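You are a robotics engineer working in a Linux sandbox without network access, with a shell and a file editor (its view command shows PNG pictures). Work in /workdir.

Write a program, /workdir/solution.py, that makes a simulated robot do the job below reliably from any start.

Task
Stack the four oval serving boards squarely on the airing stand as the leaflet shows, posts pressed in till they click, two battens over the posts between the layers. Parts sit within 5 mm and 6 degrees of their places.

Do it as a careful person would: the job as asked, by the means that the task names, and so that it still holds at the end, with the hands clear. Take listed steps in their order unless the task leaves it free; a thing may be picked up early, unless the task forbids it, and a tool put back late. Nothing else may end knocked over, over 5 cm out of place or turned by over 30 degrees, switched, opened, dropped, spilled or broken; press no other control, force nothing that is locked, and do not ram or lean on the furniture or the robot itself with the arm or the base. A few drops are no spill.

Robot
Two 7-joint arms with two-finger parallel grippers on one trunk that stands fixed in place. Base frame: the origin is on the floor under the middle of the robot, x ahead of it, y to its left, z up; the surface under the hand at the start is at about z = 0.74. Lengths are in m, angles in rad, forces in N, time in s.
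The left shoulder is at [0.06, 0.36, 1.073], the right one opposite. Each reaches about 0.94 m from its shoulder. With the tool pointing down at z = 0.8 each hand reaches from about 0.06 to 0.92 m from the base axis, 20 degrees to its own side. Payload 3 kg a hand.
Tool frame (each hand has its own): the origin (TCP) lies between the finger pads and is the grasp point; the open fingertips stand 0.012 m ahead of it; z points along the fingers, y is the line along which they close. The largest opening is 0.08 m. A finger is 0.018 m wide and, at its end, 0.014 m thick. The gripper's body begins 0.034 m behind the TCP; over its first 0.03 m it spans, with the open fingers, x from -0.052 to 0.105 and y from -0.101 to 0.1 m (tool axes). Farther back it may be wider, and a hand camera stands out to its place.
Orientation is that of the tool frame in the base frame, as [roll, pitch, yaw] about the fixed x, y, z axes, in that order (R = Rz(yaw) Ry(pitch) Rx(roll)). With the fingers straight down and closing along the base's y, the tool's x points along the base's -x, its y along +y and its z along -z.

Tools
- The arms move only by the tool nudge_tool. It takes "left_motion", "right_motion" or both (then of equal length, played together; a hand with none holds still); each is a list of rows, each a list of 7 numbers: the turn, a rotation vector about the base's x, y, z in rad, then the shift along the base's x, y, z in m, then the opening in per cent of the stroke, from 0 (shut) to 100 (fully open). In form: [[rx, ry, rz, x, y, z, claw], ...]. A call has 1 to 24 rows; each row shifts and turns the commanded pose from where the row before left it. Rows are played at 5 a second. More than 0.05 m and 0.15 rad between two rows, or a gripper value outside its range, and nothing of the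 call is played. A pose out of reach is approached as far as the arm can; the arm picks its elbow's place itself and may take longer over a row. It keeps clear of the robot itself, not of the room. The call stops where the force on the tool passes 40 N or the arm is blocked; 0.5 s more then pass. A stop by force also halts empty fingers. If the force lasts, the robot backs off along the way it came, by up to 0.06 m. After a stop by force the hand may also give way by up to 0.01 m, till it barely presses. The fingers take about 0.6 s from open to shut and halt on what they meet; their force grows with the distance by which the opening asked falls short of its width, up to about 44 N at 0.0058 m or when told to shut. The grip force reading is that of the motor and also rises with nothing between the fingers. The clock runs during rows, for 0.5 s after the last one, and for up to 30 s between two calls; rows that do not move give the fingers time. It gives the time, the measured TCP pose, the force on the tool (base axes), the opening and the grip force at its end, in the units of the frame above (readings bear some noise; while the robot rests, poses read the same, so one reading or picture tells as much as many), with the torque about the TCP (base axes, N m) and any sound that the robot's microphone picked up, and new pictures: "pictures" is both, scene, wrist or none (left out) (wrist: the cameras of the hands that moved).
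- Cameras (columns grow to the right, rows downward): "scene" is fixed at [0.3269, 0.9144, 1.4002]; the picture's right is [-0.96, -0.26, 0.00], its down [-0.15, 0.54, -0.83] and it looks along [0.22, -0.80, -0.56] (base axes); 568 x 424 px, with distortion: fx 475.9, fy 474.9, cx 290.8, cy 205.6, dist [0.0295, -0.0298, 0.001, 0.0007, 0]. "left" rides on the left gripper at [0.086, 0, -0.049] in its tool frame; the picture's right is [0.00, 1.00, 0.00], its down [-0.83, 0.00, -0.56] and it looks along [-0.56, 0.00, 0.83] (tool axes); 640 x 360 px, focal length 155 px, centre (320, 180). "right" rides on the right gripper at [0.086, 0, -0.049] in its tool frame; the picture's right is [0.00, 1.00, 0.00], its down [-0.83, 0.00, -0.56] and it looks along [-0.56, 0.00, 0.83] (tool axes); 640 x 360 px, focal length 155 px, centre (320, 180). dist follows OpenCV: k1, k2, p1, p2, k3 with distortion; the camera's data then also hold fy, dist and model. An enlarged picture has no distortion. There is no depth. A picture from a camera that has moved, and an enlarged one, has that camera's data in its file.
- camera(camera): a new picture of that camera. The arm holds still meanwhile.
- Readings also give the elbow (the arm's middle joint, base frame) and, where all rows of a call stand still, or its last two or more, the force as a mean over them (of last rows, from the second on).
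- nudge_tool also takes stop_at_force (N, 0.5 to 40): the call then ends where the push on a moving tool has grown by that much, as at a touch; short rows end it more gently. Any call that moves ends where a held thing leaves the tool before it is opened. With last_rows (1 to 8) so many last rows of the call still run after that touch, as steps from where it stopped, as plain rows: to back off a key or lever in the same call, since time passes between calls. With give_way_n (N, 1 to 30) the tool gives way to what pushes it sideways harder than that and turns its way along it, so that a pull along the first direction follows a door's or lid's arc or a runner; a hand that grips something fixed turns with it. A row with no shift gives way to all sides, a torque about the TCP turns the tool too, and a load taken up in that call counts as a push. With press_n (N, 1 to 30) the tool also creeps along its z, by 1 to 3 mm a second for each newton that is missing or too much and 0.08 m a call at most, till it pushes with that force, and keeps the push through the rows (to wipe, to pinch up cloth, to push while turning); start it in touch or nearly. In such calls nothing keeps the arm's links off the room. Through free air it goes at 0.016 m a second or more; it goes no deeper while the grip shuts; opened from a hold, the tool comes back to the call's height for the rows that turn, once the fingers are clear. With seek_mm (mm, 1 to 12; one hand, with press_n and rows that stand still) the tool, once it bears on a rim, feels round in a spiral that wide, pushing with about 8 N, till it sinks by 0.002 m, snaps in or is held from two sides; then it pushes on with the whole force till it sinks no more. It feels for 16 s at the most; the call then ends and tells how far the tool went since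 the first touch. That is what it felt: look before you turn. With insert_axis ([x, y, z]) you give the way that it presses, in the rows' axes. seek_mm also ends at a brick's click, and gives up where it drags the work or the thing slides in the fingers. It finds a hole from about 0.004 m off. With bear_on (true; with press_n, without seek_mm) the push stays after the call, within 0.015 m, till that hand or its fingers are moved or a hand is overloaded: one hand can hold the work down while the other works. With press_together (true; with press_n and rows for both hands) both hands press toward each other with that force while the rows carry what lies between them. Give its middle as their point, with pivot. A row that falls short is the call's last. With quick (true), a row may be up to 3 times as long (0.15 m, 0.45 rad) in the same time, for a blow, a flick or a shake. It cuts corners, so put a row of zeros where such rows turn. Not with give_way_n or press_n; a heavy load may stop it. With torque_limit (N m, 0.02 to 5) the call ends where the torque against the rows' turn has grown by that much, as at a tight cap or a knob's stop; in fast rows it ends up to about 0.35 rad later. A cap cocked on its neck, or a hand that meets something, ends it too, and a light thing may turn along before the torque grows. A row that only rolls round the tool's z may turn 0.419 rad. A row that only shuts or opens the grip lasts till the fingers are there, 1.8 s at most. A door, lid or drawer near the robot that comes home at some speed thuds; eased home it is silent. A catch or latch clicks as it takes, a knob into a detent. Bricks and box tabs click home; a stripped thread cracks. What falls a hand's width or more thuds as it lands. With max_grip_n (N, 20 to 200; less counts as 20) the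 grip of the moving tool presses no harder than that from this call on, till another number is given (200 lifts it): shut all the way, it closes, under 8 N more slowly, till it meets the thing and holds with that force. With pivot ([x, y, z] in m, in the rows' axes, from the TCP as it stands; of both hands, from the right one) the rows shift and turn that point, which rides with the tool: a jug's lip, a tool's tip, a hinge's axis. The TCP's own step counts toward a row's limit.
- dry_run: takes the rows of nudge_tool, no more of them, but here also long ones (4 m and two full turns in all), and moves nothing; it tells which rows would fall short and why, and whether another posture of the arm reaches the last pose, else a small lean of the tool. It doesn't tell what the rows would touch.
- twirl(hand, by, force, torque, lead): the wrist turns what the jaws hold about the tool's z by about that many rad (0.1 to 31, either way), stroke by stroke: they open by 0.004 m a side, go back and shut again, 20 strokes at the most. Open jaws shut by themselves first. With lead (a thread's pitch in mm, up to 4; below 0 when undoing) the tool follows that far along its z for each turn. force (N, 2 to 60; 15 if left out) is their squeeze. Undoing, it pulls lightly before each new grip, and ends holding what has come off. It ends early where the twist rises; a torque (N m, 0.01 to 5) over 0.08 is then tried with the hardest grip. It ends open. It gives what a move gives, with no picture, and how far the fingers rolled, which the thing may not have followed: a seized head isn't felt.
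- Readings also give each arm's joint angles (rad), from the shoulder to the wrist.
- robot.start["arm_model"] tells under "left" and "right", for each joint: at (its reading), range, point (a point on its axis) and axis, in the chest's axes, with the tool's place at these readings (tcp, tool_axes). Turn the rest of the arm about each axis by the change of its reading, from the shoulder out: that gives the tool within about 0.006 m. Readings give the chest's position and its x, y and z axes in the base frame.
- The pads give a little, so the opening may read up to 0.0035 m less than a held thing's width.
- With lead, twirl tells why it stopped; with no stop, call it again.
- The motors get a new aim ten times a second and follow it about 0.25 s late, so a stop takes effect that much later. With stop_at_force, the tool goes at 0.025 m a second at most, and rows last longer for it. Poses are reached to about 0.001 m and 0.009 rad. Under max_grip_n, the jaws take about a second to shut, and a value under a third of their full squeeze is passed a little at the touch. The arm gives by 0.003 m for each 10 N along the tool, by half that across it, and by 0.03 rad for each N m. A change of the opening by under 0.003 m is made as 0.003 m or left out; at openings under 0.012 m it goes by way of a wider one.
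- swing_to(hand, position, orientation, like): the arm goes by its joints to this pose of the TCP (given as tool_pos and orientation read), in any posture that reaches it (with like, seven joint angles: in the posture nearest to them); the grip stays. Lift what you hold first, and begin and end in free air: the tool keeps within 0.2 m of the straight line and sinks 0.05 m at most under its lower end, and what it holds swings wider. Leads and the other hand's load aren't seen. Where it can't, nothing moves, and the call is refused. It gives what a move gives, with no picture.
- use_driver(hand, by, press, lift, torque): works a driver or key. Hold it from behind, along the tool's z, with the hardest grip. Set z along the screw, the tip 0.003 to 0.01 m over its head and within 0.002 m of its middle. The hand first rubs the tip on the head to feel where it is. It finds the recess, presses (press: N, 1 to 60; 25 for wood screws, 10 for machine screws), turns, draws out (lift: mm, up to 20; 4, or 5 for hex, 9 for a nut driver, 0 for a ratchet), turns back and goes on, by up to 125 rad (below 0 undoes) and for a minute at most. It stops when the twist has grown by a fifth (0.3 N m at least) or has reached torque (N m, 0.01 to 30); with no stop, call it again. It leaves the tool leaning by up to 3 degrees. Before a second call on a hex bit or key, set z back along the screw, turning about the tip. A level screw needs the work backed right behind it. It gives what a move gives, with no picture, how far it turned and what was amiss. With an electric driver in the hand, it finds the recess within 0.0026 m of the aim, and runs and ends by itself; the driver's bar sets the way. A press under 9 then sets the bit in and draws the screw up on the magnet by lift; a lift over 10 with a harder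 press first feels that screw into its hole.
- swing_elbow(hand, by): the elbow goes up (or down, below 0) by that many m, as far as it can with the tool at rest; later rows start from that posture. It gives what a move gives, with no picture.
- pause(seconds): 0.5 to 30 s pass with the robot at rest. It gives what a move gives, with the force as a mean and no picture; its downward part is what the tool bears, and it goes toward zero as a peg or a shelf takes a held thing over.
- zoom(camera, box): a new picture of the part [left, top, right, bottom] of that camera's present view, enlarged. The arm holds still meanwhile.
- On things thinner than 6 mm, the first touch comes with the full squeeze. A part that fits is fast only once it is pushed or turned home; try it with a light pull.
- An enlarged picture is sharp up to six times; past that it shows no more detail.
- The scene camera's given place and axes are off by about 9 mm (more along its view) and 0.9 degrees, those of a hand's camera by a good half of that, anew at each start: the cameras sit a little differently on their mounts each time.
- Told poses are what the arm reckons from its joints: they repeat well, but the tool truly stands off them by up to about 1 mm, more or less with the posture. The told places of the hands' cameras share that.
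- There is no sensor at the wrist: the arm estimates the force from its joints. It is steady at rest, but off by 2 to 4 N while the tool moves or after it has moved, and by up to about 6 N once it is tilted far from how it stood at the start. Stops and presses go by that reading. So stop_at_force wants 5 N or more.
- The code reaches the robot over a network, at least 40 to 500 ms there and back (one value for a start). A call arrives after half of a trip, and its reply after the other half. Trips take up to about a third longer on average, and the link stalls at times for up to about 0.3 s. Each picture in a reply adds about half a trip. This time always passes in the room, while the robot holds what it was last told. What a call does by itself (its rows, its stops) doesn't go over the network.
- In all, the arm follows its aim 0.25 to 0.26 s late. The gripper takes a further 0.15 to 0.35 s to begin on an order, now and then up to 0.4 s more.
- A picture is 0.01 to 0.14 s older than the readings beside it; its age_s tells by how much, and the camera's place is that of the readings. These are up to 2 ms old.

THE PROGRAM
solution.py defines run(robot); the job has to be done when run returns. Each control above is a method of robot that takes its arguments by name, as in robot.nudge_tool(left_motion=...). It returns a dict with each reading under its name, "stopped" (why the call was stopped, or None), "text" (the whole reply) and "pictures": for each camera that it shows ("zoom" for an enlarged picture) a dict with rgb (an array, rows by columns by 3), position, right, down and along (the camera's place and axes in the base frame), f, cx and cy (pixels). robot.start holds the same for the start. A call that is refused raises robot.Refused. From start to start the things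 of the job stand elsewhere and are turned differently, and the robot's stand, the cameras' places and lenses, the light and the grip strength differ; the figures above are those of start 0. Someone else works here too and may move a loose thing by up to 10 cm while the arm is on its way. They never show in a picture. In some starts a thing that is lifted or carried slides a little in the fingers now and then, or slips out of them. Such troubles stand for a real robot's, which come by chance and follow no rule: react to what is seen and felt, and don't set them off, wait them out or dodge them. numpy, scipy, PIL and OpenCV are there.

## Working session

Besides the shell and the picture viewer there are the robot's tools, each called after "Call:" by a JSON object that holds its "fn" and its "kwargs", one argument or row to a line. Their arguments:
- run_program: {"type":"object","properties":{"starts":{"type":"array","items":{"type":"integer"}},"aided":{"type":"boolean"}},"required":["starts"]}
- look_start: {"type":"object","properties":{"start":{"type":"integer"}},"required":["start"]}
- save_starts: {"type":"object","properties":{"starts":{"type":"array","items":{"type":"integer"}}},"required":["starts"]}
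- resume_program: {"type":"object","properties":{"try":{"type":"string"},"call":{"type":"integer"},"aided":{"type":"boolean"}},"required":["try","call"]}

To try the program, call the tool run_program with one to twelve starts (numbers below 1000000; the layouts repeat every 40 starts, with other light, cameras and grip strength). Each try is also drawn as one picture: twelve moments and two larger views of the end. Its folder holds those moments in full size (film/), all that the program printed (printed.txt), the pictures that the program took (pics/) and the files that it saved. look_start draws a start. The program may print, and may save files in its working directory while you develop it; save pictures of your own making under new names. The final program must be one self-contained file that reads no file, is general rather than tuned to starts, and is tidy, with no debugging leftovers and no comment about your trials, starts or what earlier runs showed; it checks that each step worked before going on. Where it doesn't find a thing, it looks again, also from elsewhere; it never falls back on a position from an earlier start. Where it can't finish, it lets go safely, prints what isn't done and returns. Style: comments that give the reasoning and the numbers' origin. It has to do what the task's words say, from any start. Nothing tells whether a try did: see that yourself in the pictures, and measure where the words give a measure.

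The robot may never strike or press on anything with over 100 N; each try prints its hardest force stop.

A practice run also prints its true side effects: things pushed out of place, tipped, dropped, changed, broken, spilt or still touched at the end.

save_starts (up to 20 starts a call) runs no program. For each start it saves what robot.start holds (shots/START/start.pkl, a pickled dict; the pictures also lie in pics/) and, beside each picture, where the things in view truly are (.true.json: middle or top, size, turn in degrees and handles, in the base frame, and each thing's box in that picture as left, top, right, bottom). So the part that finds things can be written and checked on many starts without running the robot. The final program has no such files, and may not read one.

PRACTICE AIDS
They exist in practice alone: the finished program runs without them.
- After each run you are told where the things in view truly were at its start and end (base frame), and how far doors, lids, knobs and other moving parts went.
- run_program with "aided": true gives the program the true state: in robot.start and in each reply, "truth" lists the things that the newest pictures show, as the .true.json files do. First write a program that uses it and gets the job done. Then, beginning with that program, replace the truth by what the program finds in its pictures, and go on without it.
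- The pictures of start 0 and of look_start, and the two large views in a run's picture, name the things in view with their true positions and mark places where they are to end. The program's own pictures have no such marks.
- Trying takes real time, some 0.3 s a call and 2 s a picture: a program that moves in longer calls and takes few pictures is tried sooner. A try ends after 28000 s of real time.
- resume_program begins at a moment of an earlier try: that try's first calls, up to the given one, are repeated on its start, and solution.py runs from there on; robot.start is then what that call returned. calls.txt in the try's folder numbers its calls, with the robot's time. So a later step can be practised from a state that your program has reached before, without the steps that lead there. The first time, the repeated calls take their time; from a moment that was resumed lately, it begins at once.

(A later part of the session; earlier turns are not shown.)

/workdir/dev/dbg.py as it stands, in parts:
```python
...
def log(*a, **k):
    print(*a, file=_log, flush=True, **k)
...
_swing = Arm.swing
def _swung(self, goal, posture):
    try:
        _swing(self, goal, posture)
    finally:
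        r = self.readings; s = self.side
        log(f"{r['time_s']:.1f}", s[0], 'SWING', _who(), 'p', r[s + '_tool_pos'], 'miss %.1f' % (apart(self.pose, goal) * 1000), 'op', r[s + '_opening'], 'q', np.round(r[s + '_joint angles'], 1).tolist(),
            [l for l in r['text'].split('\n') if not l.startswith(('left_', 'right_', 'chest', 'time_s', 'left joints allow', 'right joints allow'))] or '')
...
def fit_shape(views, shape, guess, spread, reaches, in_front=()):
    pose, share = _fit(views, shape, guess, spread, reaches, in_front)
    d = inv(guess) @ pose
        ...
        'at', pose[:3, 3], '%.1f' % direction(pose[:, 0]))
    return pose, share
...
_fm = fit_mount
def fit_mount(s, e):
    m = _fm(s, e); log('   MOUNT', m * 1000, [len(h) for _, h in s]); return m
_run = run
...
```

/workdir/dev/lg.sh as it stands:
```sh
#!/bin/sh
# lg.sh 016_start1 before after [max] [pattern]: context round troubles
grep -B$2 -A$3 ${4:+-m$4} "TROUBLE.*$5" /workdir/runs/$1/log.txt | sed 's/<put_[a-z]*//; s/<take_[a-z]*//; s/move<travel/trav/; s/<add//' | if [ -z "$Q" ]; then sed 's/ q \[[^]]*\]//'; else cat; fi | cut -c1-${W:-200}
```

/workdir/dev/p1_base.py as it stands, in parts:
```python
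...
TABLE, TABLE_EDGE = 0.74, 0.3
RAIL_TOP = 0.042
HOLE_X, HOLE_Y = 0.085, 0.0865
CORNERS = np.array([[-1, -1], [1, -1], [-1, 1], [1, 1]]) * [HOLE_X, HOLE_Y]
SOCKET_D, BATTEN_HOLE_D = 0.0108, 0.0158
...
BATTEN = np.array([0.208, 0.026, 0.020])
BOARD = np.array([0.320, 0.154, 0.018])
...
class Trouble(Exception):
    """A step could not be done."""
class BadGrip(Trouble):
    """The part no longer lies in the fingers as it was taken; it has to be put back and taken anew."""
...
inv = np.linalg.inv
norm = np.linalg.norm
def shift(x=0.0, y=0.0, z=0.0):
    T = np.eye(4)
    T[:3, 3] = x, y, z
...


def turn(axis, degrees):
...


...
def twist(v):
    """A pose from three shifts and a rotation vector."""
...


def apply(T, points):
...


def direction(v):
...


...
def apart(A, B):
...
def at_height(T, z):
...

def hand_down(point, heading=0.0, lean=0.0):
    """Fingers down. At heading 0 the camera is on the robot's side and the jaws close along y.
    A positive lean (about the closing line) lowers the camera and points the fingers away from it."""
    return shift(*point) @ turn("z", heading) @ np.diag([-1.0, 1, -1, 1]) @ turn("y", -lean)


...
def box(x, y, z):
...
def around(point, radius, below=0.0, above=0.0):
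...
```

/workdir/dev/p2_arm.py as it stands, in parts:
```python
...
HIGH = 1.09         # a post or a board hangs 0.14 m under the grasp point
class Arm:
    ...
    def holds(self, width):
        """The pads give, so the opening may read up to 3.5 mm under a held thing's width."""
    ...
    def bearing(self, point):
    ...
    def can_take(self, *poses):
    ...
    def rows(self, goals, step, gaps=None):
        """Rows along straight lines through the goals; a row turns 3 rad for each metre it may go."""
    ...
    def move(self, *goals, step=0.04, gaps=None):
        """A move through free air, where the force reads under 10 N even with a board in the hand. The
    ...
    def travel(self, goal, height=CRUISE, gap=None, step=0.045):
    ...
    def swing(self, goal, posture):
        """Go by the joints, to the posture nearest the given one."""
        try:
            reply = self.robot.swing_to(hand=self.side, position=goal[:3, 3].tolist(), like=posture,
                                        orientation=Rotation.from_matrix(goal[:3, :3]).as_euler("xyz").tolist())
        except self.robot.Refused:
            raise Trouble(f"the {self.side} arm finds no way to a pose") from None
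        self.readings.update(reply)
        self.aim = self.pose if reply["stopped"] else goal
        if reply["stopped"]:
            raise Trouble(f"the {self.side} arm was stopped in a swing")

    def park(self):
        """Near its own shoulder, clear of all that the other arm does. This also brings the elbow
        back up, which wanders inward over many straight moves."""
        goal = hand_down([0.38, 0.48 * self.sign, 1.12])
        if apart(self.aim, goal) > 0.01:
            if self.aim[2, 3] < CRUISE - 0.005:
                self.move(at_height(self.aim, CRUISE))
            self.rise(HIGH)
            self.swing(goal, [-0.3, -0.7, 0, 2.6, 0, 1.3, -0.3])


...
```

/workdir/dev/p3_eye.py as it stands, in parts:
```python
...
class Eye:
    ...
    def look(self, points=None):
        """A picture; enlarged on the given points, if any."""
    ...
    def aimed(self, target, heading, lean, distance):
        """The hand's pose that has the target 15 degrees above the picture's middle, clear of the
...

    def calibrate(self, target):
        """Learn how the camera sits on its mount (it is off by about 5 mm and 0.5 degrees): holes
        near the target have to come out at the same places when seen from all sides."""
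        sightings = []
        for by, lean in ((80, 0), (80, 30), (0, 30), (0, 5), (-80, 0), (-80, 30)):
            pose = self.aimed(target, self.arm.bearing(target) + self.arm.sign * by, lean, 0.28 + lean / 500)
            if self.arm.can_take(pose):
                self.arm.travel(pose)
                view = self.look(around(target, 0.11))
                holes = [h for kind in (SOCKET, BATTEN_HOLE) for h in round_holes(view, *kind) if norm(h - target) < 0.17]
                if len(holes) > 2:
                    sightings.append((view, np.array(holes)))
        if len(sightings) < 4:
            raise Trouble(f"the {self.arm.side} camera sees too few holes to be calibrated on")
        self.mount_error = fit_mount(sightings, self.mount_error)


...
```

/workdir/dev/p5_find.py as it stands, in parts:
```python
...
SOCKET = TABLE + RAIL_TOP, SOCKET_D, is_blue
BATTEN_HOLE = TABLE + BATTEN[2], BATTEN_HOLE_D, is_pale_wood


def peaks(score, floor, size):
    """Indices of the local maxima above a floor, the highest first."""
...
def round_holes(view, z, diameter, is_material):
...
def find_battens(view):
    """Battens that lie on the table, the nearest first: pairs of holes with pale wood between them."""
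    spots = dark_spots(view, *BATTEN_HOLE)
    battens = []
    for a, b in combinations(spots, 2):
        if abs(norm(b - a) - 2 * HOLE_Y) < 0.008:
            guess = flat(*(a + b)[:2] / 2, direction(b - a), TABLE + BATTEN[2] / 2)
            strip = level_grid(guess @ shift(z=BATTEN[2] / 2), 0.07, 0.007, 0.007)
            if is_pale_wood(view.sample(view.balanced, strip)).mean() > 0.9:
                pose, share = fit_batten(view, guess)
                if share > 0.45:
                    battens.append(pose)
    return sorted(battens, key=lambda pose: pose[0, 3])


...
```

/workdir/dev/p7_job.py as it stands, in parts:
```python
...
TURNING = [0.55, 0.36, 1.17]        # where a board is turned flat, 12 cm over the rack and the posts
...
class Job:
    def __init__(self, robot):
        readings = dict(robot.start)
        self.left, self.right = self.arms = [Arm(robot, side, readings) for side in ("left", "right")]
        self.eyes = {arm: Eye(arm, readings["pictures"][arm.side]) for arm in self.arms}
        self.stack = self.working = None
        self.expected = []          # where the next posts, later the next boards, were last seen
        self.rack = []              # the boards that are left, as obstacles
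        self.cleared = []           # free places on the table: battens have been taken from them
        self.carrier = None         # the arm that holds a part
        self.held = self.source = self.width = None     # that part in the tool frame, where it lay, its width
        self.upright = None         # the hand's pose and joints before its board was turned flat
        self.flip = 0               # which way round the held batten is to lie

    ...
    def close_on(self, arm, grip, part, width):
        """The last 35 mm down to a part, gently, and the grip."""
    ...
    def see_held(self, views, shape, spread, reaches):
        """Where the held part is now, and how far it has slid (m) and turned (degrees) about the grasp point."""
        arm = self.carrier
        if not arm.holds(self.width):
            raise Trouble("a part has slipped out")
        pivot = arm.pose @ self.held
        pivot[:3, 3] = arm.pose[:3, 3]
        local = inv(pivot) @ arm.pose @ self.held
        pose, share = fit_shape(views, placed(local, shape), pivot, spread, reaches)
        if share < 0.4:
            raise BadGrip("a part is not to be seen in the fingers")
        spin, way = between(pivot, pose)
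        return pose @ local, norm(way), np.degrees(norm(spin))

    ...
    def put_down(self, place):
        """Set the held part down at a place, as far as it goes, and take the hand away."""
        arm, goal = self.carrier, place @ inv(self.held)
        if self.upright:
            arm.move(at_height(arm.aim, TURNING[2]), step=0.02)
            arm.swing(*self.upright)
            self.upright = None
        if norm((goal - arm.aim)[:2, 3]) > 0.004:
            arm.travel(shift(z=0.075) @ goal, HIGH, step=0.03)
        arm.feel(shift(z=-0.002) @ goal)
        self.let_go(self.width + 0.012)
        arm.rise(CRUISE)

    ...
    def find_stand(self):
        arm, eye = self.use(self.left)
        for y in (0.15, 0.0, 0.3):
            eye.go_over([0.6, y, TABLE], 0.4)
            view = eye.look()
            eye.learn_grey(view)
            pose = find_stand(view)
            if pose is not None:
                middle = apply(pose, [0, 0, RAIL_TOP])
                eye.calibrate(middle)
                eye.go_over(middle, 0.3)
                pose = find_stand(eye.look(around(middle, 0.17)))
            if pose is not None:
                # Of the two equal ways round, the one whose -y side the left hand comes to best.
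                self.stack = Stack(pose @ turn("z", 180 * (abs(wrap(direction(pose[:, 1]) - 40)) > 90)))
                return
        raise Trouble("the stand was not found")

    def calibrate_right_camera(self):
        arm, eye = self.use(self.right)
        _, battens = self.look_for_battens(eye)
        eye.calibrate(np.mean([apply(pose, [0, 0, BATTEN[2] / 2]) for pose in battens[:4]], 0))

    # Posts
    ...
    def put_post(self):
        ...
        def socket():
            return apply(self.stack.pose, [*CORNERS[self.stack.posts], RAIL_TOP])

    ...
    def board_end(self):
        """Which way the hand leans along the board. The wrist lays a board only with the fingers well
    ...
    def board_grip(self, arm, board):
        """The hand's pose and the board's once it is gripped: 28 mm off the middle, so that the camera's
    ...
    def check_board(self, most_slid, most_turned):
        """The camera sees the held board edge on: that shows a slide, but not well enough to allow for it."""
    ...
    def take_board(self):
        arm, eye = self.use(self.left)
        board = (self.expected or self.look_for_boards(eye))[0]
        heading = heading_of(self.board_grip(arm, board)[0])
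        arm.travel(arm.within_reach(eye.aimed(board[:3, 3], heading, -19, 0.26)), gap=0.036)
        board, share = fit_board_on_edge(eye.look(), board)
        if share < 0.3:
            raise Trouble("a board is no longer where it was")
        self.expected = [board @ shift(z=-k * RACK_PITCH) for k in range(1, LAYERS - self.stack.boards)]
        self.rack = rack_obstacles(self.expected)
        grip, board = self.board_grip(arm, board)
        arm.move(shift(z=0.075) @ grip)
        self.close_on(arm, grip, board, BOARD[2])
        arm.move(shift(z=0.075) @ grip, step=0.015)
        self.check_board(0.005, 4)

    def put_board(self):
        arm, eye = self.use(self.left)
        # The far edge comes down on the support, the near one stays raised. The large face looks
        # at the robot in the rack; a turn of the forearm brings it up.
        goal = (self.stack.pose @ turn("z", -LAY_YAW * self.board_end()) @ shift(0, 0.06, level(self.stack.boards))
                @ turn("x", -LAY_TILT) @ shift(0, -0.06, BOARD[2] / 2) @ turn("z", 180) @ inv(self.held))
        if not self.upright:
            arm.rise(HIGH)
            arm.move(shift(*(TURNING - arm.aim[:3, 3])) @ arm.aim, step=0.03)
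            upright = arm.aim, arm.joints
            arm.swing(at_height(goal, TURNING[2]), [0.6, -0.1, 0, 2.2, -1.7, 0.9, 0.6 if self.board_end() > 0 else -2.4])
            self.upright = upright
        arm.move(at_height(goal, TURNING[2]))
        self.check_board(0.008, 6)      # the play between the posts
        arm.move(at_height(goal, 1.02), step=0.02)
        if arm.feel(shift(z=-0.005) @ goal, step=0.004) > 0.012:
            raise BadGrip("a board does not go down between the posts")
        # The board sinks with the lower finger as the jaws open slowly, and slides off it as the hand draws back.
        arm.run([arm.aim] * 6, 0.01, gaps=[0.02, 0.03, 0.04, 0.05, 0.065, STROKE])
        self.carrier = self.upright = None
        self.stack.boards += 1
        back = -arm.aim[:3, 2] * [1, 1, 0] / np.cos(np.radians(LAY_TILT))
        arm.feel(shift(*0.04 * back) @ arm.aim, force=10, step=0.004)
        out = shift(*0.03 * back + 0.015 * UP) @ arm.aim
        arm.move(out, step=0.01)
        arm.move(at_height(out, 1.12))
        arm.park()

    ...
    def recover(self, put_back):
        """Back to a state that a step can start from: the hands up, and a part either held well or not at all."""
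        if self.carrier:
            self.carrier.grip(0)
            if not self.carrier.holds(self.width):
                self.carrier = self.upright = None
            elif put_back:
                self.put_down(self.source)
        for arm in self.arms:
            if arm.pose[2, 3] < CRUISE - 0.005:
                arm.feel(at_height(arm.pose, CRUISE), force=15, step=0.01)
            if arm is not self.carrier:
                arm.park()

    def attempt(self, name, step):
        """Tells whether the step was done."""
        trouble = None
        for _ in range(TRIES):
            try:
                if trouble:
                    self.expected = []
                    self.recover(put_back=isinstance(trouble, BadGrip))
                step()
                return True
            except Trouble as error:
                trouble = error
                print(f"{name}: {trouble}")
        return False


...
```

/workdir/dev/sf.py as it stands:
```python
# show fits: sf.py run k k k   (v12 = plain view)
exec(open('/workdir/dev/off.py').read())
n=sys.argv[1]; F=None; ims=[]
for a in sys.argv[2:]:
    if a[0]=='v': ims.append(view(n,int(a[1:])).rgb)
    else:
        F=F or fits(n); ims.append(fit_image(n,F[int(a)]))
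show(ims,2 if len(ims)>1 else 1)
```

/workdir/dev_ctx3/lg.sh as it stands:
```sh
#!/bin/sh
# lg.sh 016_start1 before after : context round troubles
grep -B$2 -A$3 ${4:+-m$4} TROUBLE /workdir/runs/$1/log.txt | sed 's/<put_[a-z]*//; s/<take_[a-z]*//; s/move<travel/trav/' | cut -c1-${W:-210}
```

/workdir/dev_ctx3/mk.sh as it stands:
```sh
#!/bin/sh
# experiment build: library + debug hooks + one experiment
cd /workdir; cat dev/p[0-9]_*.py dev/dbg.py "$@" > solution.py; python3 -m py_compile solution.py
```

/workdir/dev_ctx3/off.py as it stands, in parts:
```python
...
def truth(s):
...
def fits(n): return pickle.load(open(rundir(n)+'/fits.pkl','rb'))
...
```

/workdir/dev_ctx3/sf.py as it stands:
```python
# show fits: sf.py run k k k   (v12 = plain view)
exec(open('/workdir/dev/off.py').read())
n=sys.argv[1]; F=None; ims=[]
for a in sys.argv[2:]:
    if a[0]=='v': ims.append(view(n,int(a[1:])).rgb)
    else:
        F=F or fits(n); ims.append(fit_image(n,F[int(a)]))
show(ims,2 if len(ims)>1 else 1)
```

```bash
cd /workdir; python3 dev/sf.py 17.8 108 132 133 136 v89 v101; grep -n "fit_board_on_edge" runs/017_start8/log.txt | cut -c1-170;  grep -A14 "FIT 137" runs/017_start8/log.txt | cut -c1-200; python3 - <<'E'
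exec(open('/workdir/dev/off.py').read())
for t in truth(8)['oval serving board']: print(t['centre'],t['yaw'])
E
```

```text
178:   FIT 37 [36] fit_board_on_edge<take_board<add share 0.64 d [-0.2  0.   1.4] [-0.   0.2  0. ] at [0.6957 0.5105 0.832 ] -103.8
320:   FIT 73 [51] fit_board_on_edge<take_board<add share 0.71 d [-2.6 -0.  -0.4] [-0.1 -0.2  0. ] at [0.753  0.4991 0.832 ] -104.0
427:   FIT 96 [63] fit_board_on_edge<take_board<add share 0.50 d [ 2.8 -0.   1. ] [-0.4  0.2 -0. ] at [0.8076 0.4826 0.8318] -103.8
616:   FIT 132 [89] fit_board_on_edge<take_board<add share 0.78 d [ 7.   0.  -5.5] [-0.2  2.2  0. ] at [0.8653 0.4688 0.832 ] -103.8
632:   FIT 133 [92] fit_board_on_edge<take_board<add share 0.52 d [  2.4   0.  -12.4] [0.9 0.5 0. ] at [0.8614 0.4717 0.832 ] -103.5
647:   FIT 134 [95] fit_board_on_edge<take_board<add share 0.53 d [  5.8   0.  -11.1] [0.9 0.3 0. ] at [0.8593 0.4717 0.832 ] -103.7
662:   FIT 135 [98] fit_board_on_edge<take_board<add share 0.54 d [  6.3   0.  -11.1] [1.  0.2 0. ] at [0.8592 0.4712 0.832 ] -103.8
677:   FIT 136 [101] fit_board_on_edge<take_board<add share 0.54 d [  3.5   0.  -10.4] [0.7 0.2 0. ] at [0.8592 0.4711 0.832 ] -103.8
692:   FIT 137 [104] fit_board_on_edge<take_board<add share 0.71 d [  3.    0.  -17.1] [ 0.4  1.8 -0. ] at [0.8596 0.4694 0.832 ] -104.2
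   FIT 137 [104] fit_board_on_edge<take_board<add share 0.71 d [  3.    0.  -17.1] [ 0.4  1.8 -0. ] at [0.8596 0.4694 0.832 ] -104.2
1091.9 l 3 move<take_board<add p [0.8386, 0.4466, 0.9671] F [-1.2, 0.6, -0.7] op 0.036 q [-0.2, 1.0, 0.1, 0.8, 0.3, 1.4, 1.1] 
1093.0 l 1 move<close_on<take_board p [0.8387, 0.4454, 0.9253] F [1.4, -0.2, -1.3] op 0.036 q [-0.2, 1.0, 0.1, 0.8, 0.3, 1.3, 1.0] 
1095.4 l 12 feel<close_on<take_board 7 p [0.8388, 0.446, 0.9095] F [-1.1, -2.9, -1.6] op 0.036 q [-0.2, 1.0, 0.1, 0.9, 0.3, 1.3, 1.0] ['stopped in row 8 (left hand): touch']
1097.6 l 7 feel<close_on<take_board 7 p [0.8384, 0.4454, 0.8932] F [2.4, -1.6, 1.5] op 0.0364 q [-0.2, 1.1, 0.1, 0.9, 0.3, 1.3, 1.0] 
1099.2 l 2 grip<close_on<take_board p [0.8374, 0.4457, 0.8931] F [0.1, -0.9, 2.1] op 0.0187 q [-0.2, 1.1, 0.1, 0.9, 0.3, 1.3, 1.0] 
1100.9 l 5 move<take_board<add p [0.8378, 0.4462, 0.9664] F [0.8, 0.3, -8.1] op 0.018 q [-0.2, 1.0, 0.1, 0.8, 0.3, 1.4, 1.1] 
   LOOK 105 left check_board<take_board<add zoom 1.0
   FIT 138 [105] see_held<check_board<take_board share 0.94 d [-0.9  0.6  0.9] [-0.2 -0.2  2.7] at [0.837  0.4473 0.9669] -104.5
1103.0 l 4 move<rise<put_board p [0.8134, 0.4425, 1.0904] F [-1.4, -0.4, -6.3] op 0.018 q [-0.2, 0.9, 0.1, 0.7, 0.3, 1.6, 1.1] 
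1105.8 l 10 move<put_board<add p [0.5488, 0.3597, 1.1702] F [0.6, 0.2, -4.8] op 0.018 q [-0.2, -0.2, 0.1, 2.1, 0.4, 1.3, 1.1] 
1109.5 l SWING put_board<add p [0.6094, 0.191, 1.1699] miss 0.4 op 0.018 q [0.5, -0.2, -0.0, 2.3, -1.5, 0.9, 0.3] 
1110.4 l 1 move<put_board<add p [0.6095, 0.191, 1.17] F [0.4, -2.0, -6.6] op 0.018 q [0.5, -0.2, -0.0, 2.3, -1.6, 0.9, 0.3] 
   LOOK 106 left check_board<put_board<add zoom 1.0
   FIT 139 [106] see_held<check_board<put_board share 0.69 d [0.5 0.4 1.8] [-0.3 -0.2  2.9] at [0.6097 0.1915 1.1719] 98.7
[0.695, 0.511, 0.832] -104.0
[0.751, 0.497, 0.832] -104.0
[0.808, 0.483, 0.832] -104.0
[0.864, 0.47, 0.832] -104.0
```

View /tmp/a.png

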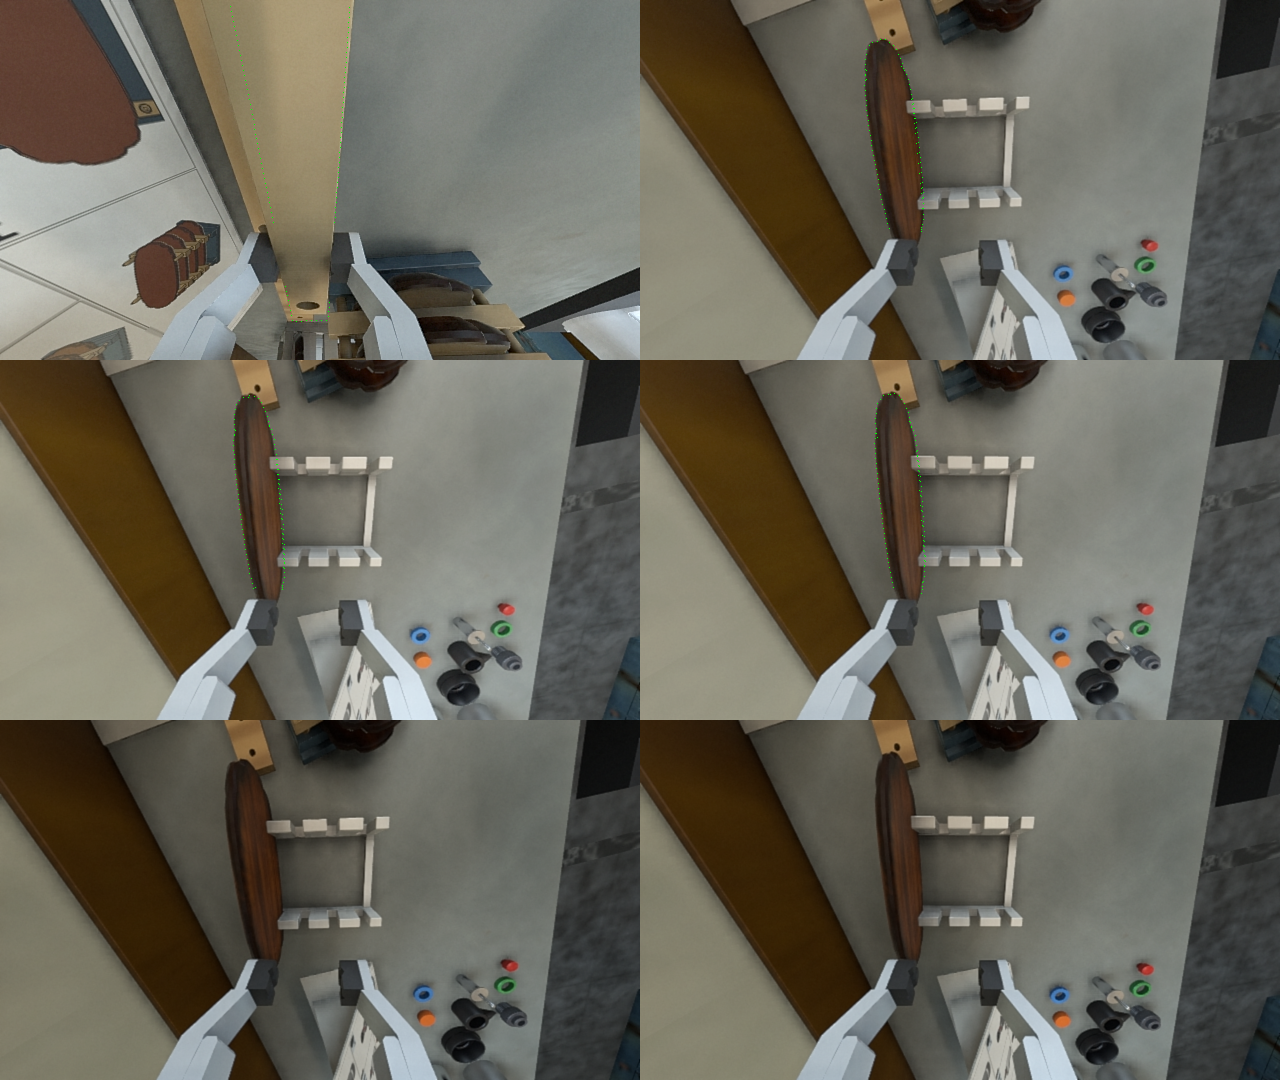

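```bash
cd /workdir; for w in "see_held<see_batten<lift" "see_held<see_batten<put" "see_held<see_peg" "see_held<check_board<take" "see_held<check_board<put" "fit_board_on_edge" "fit_post<take_post" "look_again" "see_top_board<square"; do echo "$w: $(grep -h "FIT.*$w" runs/01[67]_*/log.txt | grep -v refit | sed 's/.*share \([0-9.]*\).*/\1/' | sort -n | head -12 | tr '\n' ' ')  n=$(grep -h "FIT.*$w" runs/01[67]_*/log.txt | wc -l)"; done; W=230 dev/lg.sh 017_start1 10 10 1 "right arm"; echo; W=230 dev/lg.sh 017_start35 12 12 1
```

```text
see_held<see_batten<lift: 0.36 0.38 0.71 0.88 0.90 0.92 0.92 0.93 0.96 0.99 1.00 1.00   n=31
see_held<see_batten<put: 0.90 0.92 0.92 0.93 0.94 0.94 0.94 0.94 0.95 0.96 0.96 0.96   n=24
see_held<see_peg: 0.56 0.58 0.60 0.63 0.64 0.65 0.65 0.66 0.70 0.70 0.70 0.72   n=43
see_held<check_board<take: 0.73 0.77 0.78 0.79 0.80 0.80 0.82 0.83 0.83 0.83 0.84 0.85   n=24
see_held<check_board<put: 0.67 0.68 0.68 0.69 0.69 0.69 0.69 0.70 0.71 0.72 0.75 0.79   n=16
fit_board_on_edge: 0.03 0.50 0.52 0.52 0.53 0.53 0.54 0.54 0.59 0.59 0.59 0.60   n=44
fit_post<take_post: 0.79 0.79 0.79 0.80 0.81 0.81 0.81 0.81 0.81 0.82 0.82 0.83   n=56
look_again: 0.83 0.90 0.90 0.92 0.94 0.94 0.94 0.94 0.95 0.95 0.96 0.98   n=36
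see_top_board<square: 0.92 0.92 0.92 0.93 0.94 0.94 0.94 0.94 0.94 0.95 0.95 0.95   n=32
552.9 r 9 trav<lift_batten p [0.6638, -0.1943, 0.819] F [-1.3, -1.4, -2.0] op 0.0401 
   LOOK 65 right look_again<lift_batten zoom 1.0
   FIT 96 [65] fit_batten<look_again<lift_batten share 1.00 d [-0.5 -0.4  0. ] [0. 0. 0.] at [ 0.6669 -0.2392  0.75  ] -85.4
554.3 r 1 move<close_on<lift_batten p [0.663, -0.1942, 0.7945] F [1.0, -0.9, -2.7] op 0.0401 
557.4 r 12 feel<close_on<lift_batten 7 p [0.6629, -0.1944, 0.7597] F [0.1, 0.7, 0.3] op 0.0401 
558.9 r 2 grip<close_on<lift_batten p [0.6628, -0.1944, 0.7597] F [0.2, 0.7, 0.2] op 0.0256 
561.1 r 8 move<lift_batten p [0.6624, -0.194, 0.8253] F [-0.8, -0.5, -5.1] op 0.0256 
   LOOK 66 right see_batten<lift_batten zoom 1.0
   FIT 97 [66] see_held<see_batten<lift_batten share 1.00 d [ 0.5 -0.3  1.1] [0.  1.8 0.1] at [ 0.6622 -0.1946  0.8264] -85.3
563.0 r 24 trav p [0.6619, -0.1928, 0.9896] F [0.4, -0.9, -3.2] op 0.0 ['heard: thud', 'stopped in row 5 (right hand): the held thing left the tool; the commanded pose is now the measured one']
TROUBLE the right arm was stopped on its way trav
564.1 r 2 grip<recover p [0.6619, -0.1926, 0.9899] F [0.4, -0.8, -3.1] op 0.0 
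566.1 r 3 move<rise<park p [0.6622, -0.1924, 1.0894] F [-0.2, -0.2, -1.6] op 0.0 
569.4 r SWING park<recover p [0.3806, -0.4798, 1.1202] miss 0.7 op 0.0 
572.1 r 10 trav<go_over p [0.6536, -0.2952, 1.0648] F [0.2, -0.7, -2.1] op 0.0 
   LOOK 67 right look_for_battens<next_batten zoom 1.4
   FIT 98 [67] fit_batten<find_battens<look_for_battens share 0.48 d [ 0.4 -0.4  0. ] [0.  0.  0.3] at [ 0.8423 -0.2887  0.75  ] 92.9
   FIT 99 [67] fit_batten<find_battens<look_for_battens share 0.95 d [ 0.8 -0.8  0. ] [ 0.   0.  -0.4] at [ 0.6688 -0.2389  0.75  ] 94.8
   FIT 100 [67] fit_batten<find_battens<look_for_battens share 0.51 d [-0.7  0.6  0. ] [0.  0.  0.3] at [ 0.7428 -0.2213  0.75  ] -90.3
   FIT 101 [67] fit_batten<find_battens<look_for_battens share 0.50 d [-0.7  1.7  0. ] [0.  0.  0.4] at [ 0.7902 -0.2864  0.75  ] -88.3
578.0 r 24 trav<lift_batten p [0.6724, -0.2834, 0.8614] F [-0.6, 0.4, 1.5] op 0.0398 

   FIT 78 [56] fit_batten<find_battens<look_for_battens share 0.75 d [ 0.8 -0.3  0. ] [0. 0. 0.] at [ 0.8455 -0.0701  0.75  ] -90.0
   FIT 79 [56] fit_batten<find_battens<look_for_battens share 0.56 d [-0.4 -0.9  0. ] [ 0.   0.  -0.5] at [ 0.7983 -0.0531  0.75  ] 87.6
   FIT 80 [56] fit_batten<find_battens<look_for_battens share 0.88 d [ 0.6 -0.7  0. ] [ 0.   0.  -0.5] at [ 0.6768 -0.0787  0.75  ] 84.2
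   FIT 81 [56] fit_batten<find_battens<look_for_battens share 0.52 d [-0.2  0.4  0. ] [0.  0.  0.6] at [ 0.7376 -0.0613  0.75  ] -93.4
445.7 r 1 move<rise<park p [0.6682, -0.0792, 1.0899] F [1.9, -2.0, -1.3] op 0.0 
448.4 r SWING park<use<lift_batten p [0.3797, -0.4805, 1.1202] miss 0.6 op 0.0 
452.8 l 19 trav<lift_batten p [0.6812, -0.0346, 0.8197] F [0.7, 0.7, 0.2] op 0.0401 
   LOOK 57 left look_again<lift_batten zoom 1.0
   FIT 82 [57] fit_batten<look_again<lift_batten share 1.00 d [3.6 1.6 0. ] [ 0.  0. -0.] at [ 0.6755 -0.0749  0.75  ] 84.2
453.8 l 1 move<close_on<lift_batten p [0.6799, -0.0301, 0.7946] F [1.2, 1.3, -0.3] op 0.0401 
456.2 l 12 feel<close_on<lift_batten 7 p [0.6799, -0.0308, 0.7751] F [1.6, 0.7, 1.6] op 0.0401 ['stopped in row 10 (left hand): touch']
457.5 l 6 feel<close_on<lift_batten 7 p [0.6799, -0.0304, 0.7751] F [2.2, 0.6, 1.2] op 0.0401 ['stopped in row 3 (left hand): touch']
TROUBLE the fingers met something on the way down close_on<lift_batten
466.6 l 22 feel<recover 15 p [0.6793, -0.0304, 0.9901] F [-0.5, -0.3, -0.7] op 0.0401 
467.7 l 3 move<rise<park p [0.6764, -0.0275, 1.0909] F [1.6, -0.5, -2.6] op 0.0401 
471.5 l SWING park<recover p [0.3794, 0.4803, 1.1201] miss 0.7 op 0.0401 
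474.8 r 14 trav<go_over p [0.6684, -0.0787, 1.0654] F [-2.1, -2.3, 0.0] op 0.0 
   LOOK 58 right look_for_battens<next_batten zoom 1.4
   FIT 83 [58] fit_batten<find_battens<look_for_battens share 0.58 d [-0.9 -0.7  0. ] [0.  0.  0.4] at [ 0.7991 -0.0534  0.75  ] 87.8
   FIT 84 [58] fit_batten<find_battens<look_for_battens share 0.74 d [0.3 0.3 0. ] [0.  0.  0.1] at [ 0.8461 -0.0705  0.75  ] -89.9
   FIT 85 [58] fit_batten<find_battens<look_for_battens share 0.96 d [0.1 0.  0. ] [0.  0.  0.1] at [ 0.6631 -0.0188  0.75  ] 84.3
   FIT 86 [58] fit_batten<find_battens<look_for_battens share 0.58 d [-0.1 -0.1  0. ] [ 0.   0.  -0.2] at [ 0.7381 -0.0613  0.75  ] -93.5
480.3 r 23 trav<lift_batten p [0.6628, -0.0193, 0.8204] F [-0.9, -2.2, -1.1] op 0.0401 
   LOOK 59 right look_again<lift_batten<bring_nearer zoom 1.0
   FIT 87 [59] fit_batten<look_again<lift_batten share 0.98 d [0.9 0.3 0. ] [0.  0.  0.1] at [ 0.663  -0.0178  0.75  ] 84.3
```

```bash
cd /workdir; cp -r dev dev_ctx4; python3 - <<'E'
import re
p='/workdir/dev/p3_eye.py'; s=open(p).read()
i=s.index('    def calibrate(self, target):')
s=s[:i]+'''    def calibrate(self, things, holes, kind):
        """Learn how the camera sits on its mount (it is off by about 5 mm and 0.5 degrees). Seen from all
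        sides, the holes of some things have to come out at the same places and as far apart as they are."""
        target = np.mean([apply(pose, holes) for pose in things[:4]], (0, 1))
        sightings = []
        for by, lean in ((80, 0), (80, 30), (0, 30), (0, 5), (-80, 0), (-80, 30)):
            pose = self.aimed(target, self.arm.bearing(target) + self.arm.sign * by, lean, 0.28 + lean / 500)
            if self.arm.can_take(pose):
                self.arm.travel(pose)
                view = self.look(around(target, 0.11))
                seen = np.reshape(round_holes(view, *kind), (-1, 3))
                sightings.append((view.told, apply(inv(view.pose), seen)))
        error, agreeing = fit_mount(sightings, things, holes, self.mount_error)
        if agreeing < 14:
            raise Trouble(f"the {self.arm.side} camera sees too few holes to be calibrated on")
        self.mount_error = error


def fit_mount(sightings, things, holes, start):
    """The mount error that fits the sightings (told camera pose, rays to holes), and how many rays agree
    with it. The things' places are fitted too, and the arm's error of about 0.7 mm in each view."""
    height = apply(things[0], holes)[0, 2]
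    spread = np.r_[[0.006] * 3, [0.007] * 3, [0.02, 0.02, 0.1] * len(things), [0.0007] * 3 * len(sightings)]

    def misses(p):
        moves, slips = np.split(p[6:].reshape(-1, 3), [len(things)])
        model = np.vstack([apply(pose @ twist([x, y, 0, 0, 0, yaw]), holes) for pose, (x, y, yaw) in zip(things, moves)])
        seen = [np.zeros((0, 3))]
        for (told, rays), slip in zip(sightings, slips):
            camera = shift(*slip) @ told @ twist(p[:6])
            way = rays @ camera[:3, :3].T
            seen.append(camera[:3, 3] + way * (height - camera[2, 3]) / way[:, 2:])
        return (np.vstack(seen)[:, None] - model)[..., :2]

    p = np.r_[start, np.zeros(len(spread) - 6)]
    for near, tolerance in ((0.022, 0.001), (0.004, 0.0003)):
        pairs = norm(misses(p), axis=2) < near
        p = least_squares(lambda q: np.r_[misses(q)[pairs].ravel() / tolerance, q / spread], p, loss="soft_l1", x_scale=1e-3).x
    return p[:6], np.sum(norm(misses(p), axis=2) < 0.0007)
'''
open(p,'w').write(s)

p='/workdir/dev/p5_find.py'; s=open(p).read()
s=s.replace('''BATTEN_HOLE = TABLE + BATTEN[2], BATTEN_HOLE_D, is_pale_wood
''','''BATTEN_HOLE = TABLE + BATTEN[2], BATTEN_HOLE_D, is_pale_wood
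SOCKETS = np.column_stack([CORNERS, [RAIL_TOP] * 4])
BATTEN_HOLES = box((-HOLE_Y, HOLE_Y), (0,), (BATTEN[2] / 2,))
''')
s=s.replace("if share > 0.45:\n                    battens","if share > 0.35:\n                    battens")
open(p,'w').write(s)

p='/workdir/dev/p7_job.py'; s=open(p).read()
s=s.replace('''                middle = apply(pose, [0, 0, RAIL_TOP])
                eye.calibrate(middle)
''','''                eye.calibrate([pose], SOCKETS, SOCKET)
                middle = apply(pose, [0, 0, RAIL_TOP])
''')
s=s.replace('''        eye.calibrate(np.mean([apply(pose, [0, 0, BATTEN[2] / 2]) for pose in battens[:4]], 0))
''','''        eye.calibrate(battens, BATTEN_HOLES, BATTEN_HOLE)
''')
s=s.replace("apply(self.stack.pose, [*CORNERS[self.stack.posts], RAIL_TOP])","apply(self.stack.pose, SOCKETS[self.stack.posts])")
open(p,'w').write(s)

p='/workdir/dev/dbg.py'; s=open(p).read()
s=s.replace('''def fit_mount(s, e):
    m = _fm(s, e); log('   MOUNT', m * 1000, [len(h) for _, h in s]); return m''','''def fit_mount(s, *a):
    m = _fm(s, *a); log('   MOUNT', m[0] * 1000, m[1], [len(h) for _, h in s]); return m''')
s=s.replace("        _swing(self, goal, posture)\n","        return _swing(self, goal, posture)\n")
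open(p,'w').write(s)
E
cat > dev/t8.py <<'E'
exec(open('/workdir/dev/off.py').read())
for run in sorted(glob.glob('runs/01[67]_*'),key=lambda d:d.split('_')[1]):
    rn=run[6:8]+'.'+run.split('start')[1]
    L=open(run+'/log.txt').read().split('\n'); F=fits(rn)
    ks=[int(l.split()[1]) for l in L if 'LOOK' in l and 'calibrate<find_stand' in l]
    V=[view(rn,k) for k in ks]
    f0=[l for l in L if 'FIT' in l and 'find_stand' in l and '[%d]'%(ks[0]-1) in l]; best=max((F[int(l.split()[1])] for l in f0),key=lambda f:f['share'])
    S=[(v.told,apply(inv(v.pose),np.reshape(round_holes(v,*SOCKET),(-1,3)))) for v in V]
    e,n=fit_mount(S,[best['pose']],SOCKETS,np.zeros(6))
    print(rn,(e*1000).round(1),n)
    for l in L:
        if 'FIT' in l and 'check_board' in l:
            f=F[int(l.split()[1])]; v=view(rn,f['views'][0]); v.pose=v.told@twist(e)
            pose,share=fit_shape([v],f['shape'],f['guess'],f['spread'],f['reaches'])
            o=[]
            for p,sh in ((f['pose'],f['share']),(pose,share)):
                d=inv(f['guess'])@p; o.append('%.2f %s %.1f'%(sh,(d[:3,3]*1000).round(1),direction(d[:,0])))
            print('    ','take' if 'take' in l else 'put ',*o,sep=' | ')
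E
python3 dev/t8.py
```

```text
17.1 [ 0.2 -0.2 -6.  -4.8  1.1  4.7] 24
     | take | 0.78 [-1.  -2.7  1.2] -1.0 | 0.79 [-0.9 -1.7  1.4] -1.1
     | put  | 0.68 [-0.1 -3.1  0.4] -1.3 | 0.67 [-0.1 -1.9  0.7] -1.2
     | take | 0.82 [-0.6 -3.4  0.7] -1.0 | 0.82 [-0.6 -2.2  1. ] -1.1
     | put  | 0.68 [ 0.2 -2.8  0.2] -1.3 | 0.72 [ 0.3 -2.5  0.6] -1.9
     | take | 0.80 [-0.5 -2.4  1.3] -0.8 | 0.81 [-0.3 -1.5  1.6] -1.1
     | put  | 0.67 [ 0.4 -2.8  0.9] -0.9 | 0.66 [ 0.7 -2.3  1.1] -1.4
     | take | 0.80 [-0.5 -3.  -0.2] -0.7 | 0.79 [-0.5 -1.9  0.1] -0.8
     | put  | 0.72 [ 0.1 -2.7 -0.2] -1.1 | 0.71 [-0.3 -1.3  0.1] -0.8
16.1 [ 0.1 -0.3 -6.1 -4.7  0.4  5.4] 24
17.10 [ 1.6  0.1 -5.3  6.8  1.2 -5.5] 24
     | take | 0.89 [ 0.6 -4.   0.8] 1.1 | 0.86 [ 0.4 -1.5  0.4] 1.2
     | put  | 0.90 [ 0.2 -3.6  1.1] 0.7 | 0.87 [-0.5 -1.3  0.8] 1.0
     | take | 0.85 [-0.1 -3.3  0.6] 0.5 | 0.86 [-0.1 -0.8  0.3] 0.6
     | put  | 0.88 [ 0.5 -3.2  0.6] 0.8 | 0.88 [ 0.6 -0.9  0.3] 0.9
     | take | 0.83 [-0.  -2.7  1.3] 0.6 | 0.83 [-0.5 -0.1  1. ] 0.6
     | put  | 0.85 [-0.1 -2.7  1.3] 0.1 | 0.82 [-0.3 -0.3  1. ] 0.2
     | take | 0.93 [ 0.4 -2.4  1. ] 1.9 | 0.95 [0.6 0.  0.6] 1.9
     | put  | 0.93 [ 0.4 -2.4  1.3] 1.4 | 0.94 [-0.3 -0.2  1. ] 1.9
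16.10 [ 1.3 -0.  -5.1  6.7  2.  -6.4] 24
17.15 [-3.3 -3.1 -8.6 -0.9  0.5  8.9] 22
     | take | 0.94 [ 0.9 -6.3  0.5] 2.1 | 0.92 [ 0.9 -2.3  0.2] 2.2
     | take | 0.94 [ 0.5 -6.1 -0.1] 2.0 | 0.93 [ 0.9 -2.5 -0.3] 2.3
     | take | 0.94 [ 1.7 -5.2  0.4] 0.5 | 0.93 [ 0.9 -1.7  0.2] 1.2
     | take | 0.96 [ 0.8 -5.3  0.4] 0.7 | 0.93 [ 1.  -1.5  0.1] 0.7
     | take | 0.96 [ 0.8 -5.4  0.2] 0.5 | 0.96 [ 1.2 -1.7 -0.1] 0.6
     | take | 0.94 [ 1.3 -5.  -0. ] 0.7 | 0.93 [ 1.4 -1.3 -0.3] 0.8
16.15 [-3.8 -2.9 -8.5 -1.   2.6  7.7] 22
16.19 [ 4.1 -0.3  1.9 -0.4 -2.7 -1.4] 24
17.2 [-1.1 -3.5 -1.  11.  -1.   0.3] 24
     | take | 0.79 [ 0.5 -2.4  0.2] 0.8 | 0.80 [ 0.3 -2.5  0.4] 0.9
16.28 [-0.3  4.7  2.9 -2.   1.5  8.4] 22
17.28 [-0.2  4.8  2.8 -1.7  1.3  8.5] 22
17.33 [2.6 3.  4.1 3.9 3.3 4. ] 24
     | take | 0.83 [-0.2 -0.4  0.8] -0.0 | 0.86 [-0.2 -0.8  0.8] -0.2
17.35 [ 0.5 -6.1  6.7 -2.1  1.8 -5.3] 23
     | take | 0.88 [-0.6 -1.   1.1] 0.3 | 0.89 [-0.3 -1.2  1.2] 0.3
     | put  | 0.70 [ 1.  -0.8  0.2] 0.7 | 0.68 [ 0.7 -1.1  0.4] 0.7
     | take | 0.83 [0.2 0.  0.7] -0.1 | 0.82 [ 0.2 -0.3  0.9] -0.2
     | put  | 0.69 [ 1.2 -0.3  0. ] 0.9 | 0.68 [ 1.  -0.6  0.2] 1.1
     | take | 0.92 [ 0.2 -0.9 -0.1] 0.2 | 0.92 [ 0.4 -1.2  0. ] 0.0
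     | put  | 0.69 [ 1.  -0.7 -0.8] 0.9 | 0.69 [ 1.  -1.  -0.7] 0.9
     | take | 0.97 [ 0.9 -1.3  0.2] 0.8 | 0.97 [ 0.8 -1.5  0.3] 0.6
     | put  | 0.69 [ 0.9 -0.3 -0.4] 1.1 | 0.69 [ 1.1 -0.6 -0.3] 1.0
16.8 [ 6.9 -1.6  7.6  1.1  0.2 -1.4] 24
17.8 [ 7.1 -1.6  7.6  1.2 -0.2 -1. ] 24
     | take | 0.77 [1.4 1.  0.9] 0.7 | 0.78 [ 1.1 -0.5  0.4] 0.9
     | put  | 0.75 [-0.1  0.5  1.2] 0.1 | 0.76 [-0.1 -0.9  0.8] 0.1
     | take | 0.73 [1.9 0.9 0.7] 1.5 | 0.70 [ 2.1 -0.8  0.3] 1.3
     | put  | 0.71 [0.9 0.1 1.2] 0.9 | 0.70 [ 0.5 -1.3  0.8] 1.1
     | take | 0.84 [-0.4  1.6  0. ] -0.7 | 0.85 [-0.7  0.2 -0.4] -0.6
     | put  | 0.79 [-0.4  1.   0.2] -1.0 | 0.79 [-0.3 -0.3 -0.2] -1.1
     | take | 0.94 [-0.9  0.6  0.9] 2.7 | 0.95 [-0.8 -0.8  0.5] 2.6
     | put  | 0.69 [0.5 0.4 1.8] 2.9 | 0.68 [ 0.3 -1.1  1.4] 3.0
```

```bash
cd /workdir; python3 - <<'E'
p='/workdir/dev/p2_arm.py'; s=open(p).read()
s=s.replace('''        """Go by the joints, to the posture nearest the given one."""
''','''        """Go by the joints, to the posture nearest the given one; tells whether the arm found a way."""
''')
s=s.replace('''            raise Trouble(f"the {self.side} arm finds no way to a pose") from None
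''','''            return False
''')
s=s.replace('''            raise Trouble(f"the {self.side} arm was stopped in a swing")
''','''            raise Trouble(f"the {self.side} arm was stopped in a swing")
        return True
''')
s=s.replace('''            self.swing(goal, [-0.3, -0.7, 0, 2.6, 0, 1.3, -0.3])
''','''            if not self.swing(goal, [-0.3, -0.7, 0, 2.6, 0, 1.3, -0.3]):
                self.travel(goal, HIGH)
''')
open(p,'w').write(s)

p='/workdir/dev/p1_base.py'; s=open(p).read()
s=s.replace('''def hand_down(''','''def swivel(T, degrees):
    """The pose, turned about the vertical through its origin."""
    return shift(*T[:3, 3]) @ turn("z", degrees) @ shift(*-T[:3, 3]) @ T


def hand_down(''')
open(p,'w').write(s)

p='/workdir/dev/p7_job.py'; s=open(p).read()
s=s.replace("        self.upright = None         # the hand's pose and joints before its board was turned flat\n",
"        self.upright = None         # how to swing a board back on edge: the hand's pose after, before, its joints before\n")
s=s.replace("        if share < 0.4:\n            raise BadGrip(\"a part is not","        if share < 0.3:\n            raise BadGrip(\"a part is not")
s=s.replace('''            arm.move(at_height(arm.aim, TURNING[2]), step=0.02)
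            arm.swing(*self.upright)
''','''            arm.move(at_height(arm.aim, TURNING[2]), self.upright[0], step=0.02)
            if not arm.swing(*self.upright[1:]):
                raise Trouble("the arm finds no way to turn a board back on edge")
''')
s=s.replace('''        grip, board = self.board_grip(arm, board)
        arm.move(shift(z=0.075) @ grip)
        self.close_on(arm, grip, board, BOARD[2])
        arm.move(shift(z=0.075) @ grip, step=0.015)
        self.check_board(0.005, 4)
''','''        grip, leaning = self.board_grip(arm, board)
        # The far finger has to come down behind the board as it stands; it draws the board over as it shuts.
        leant = apart(board @ shift(y=0.06), leaning @ shift(y=0.06))
        arm.move(shift(z=0.075) @ grip, gaps=[0.036 + 2 * leant])
        self.close_on(arm, grip, leaning, BOARD[2])
        arm.move(shift(z=0.075) @ grip, step=0.015)
        self.check_board(0.006, 5)
''')
s=s.replace('''            upright = arm.aim, arm.joints
            arm.swing(at_height(goal, TURNING[2]), [0.6, -0.1, 0, 2.2, -1.7, 0.9, 0.6 if self.board_end() > 0 else -2.4])
            self.upright = upright
''','''            before, posture = (arm.aim, arm.joints), [0.6, -0.1, 0, 2.2, -1.7, 0.9, 0.6 if self.board_end() > 0 else -2.4]
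            # The arm may find no swing to a pose with its wrist nearly straight; it then turns the rest by rows.
            if not any(arm.swing(swivel(at_height(goal, TURNING[2]), by), posture) for by in (0, 30, 45, -30)):
                raise Trouble("the arm finds no way to turn a board flat")
            self.upright = arm.aim, *before
''')
s=s.replace('''            if not self.carrier.holds(self.width):
                self.carrier = self.upright = None
            elif put_back:
                self.put_down(self.source)
''','''            if self.carrier.opening < 0.003:
                self.carrier = self.upright = None
            elif put_back or not self.carrier.holds(self.width):
                self.put_down(self.source)
''')
open(p,'w').write(s)
E
sh dev/mk.sh
```

```text
(no output)
```

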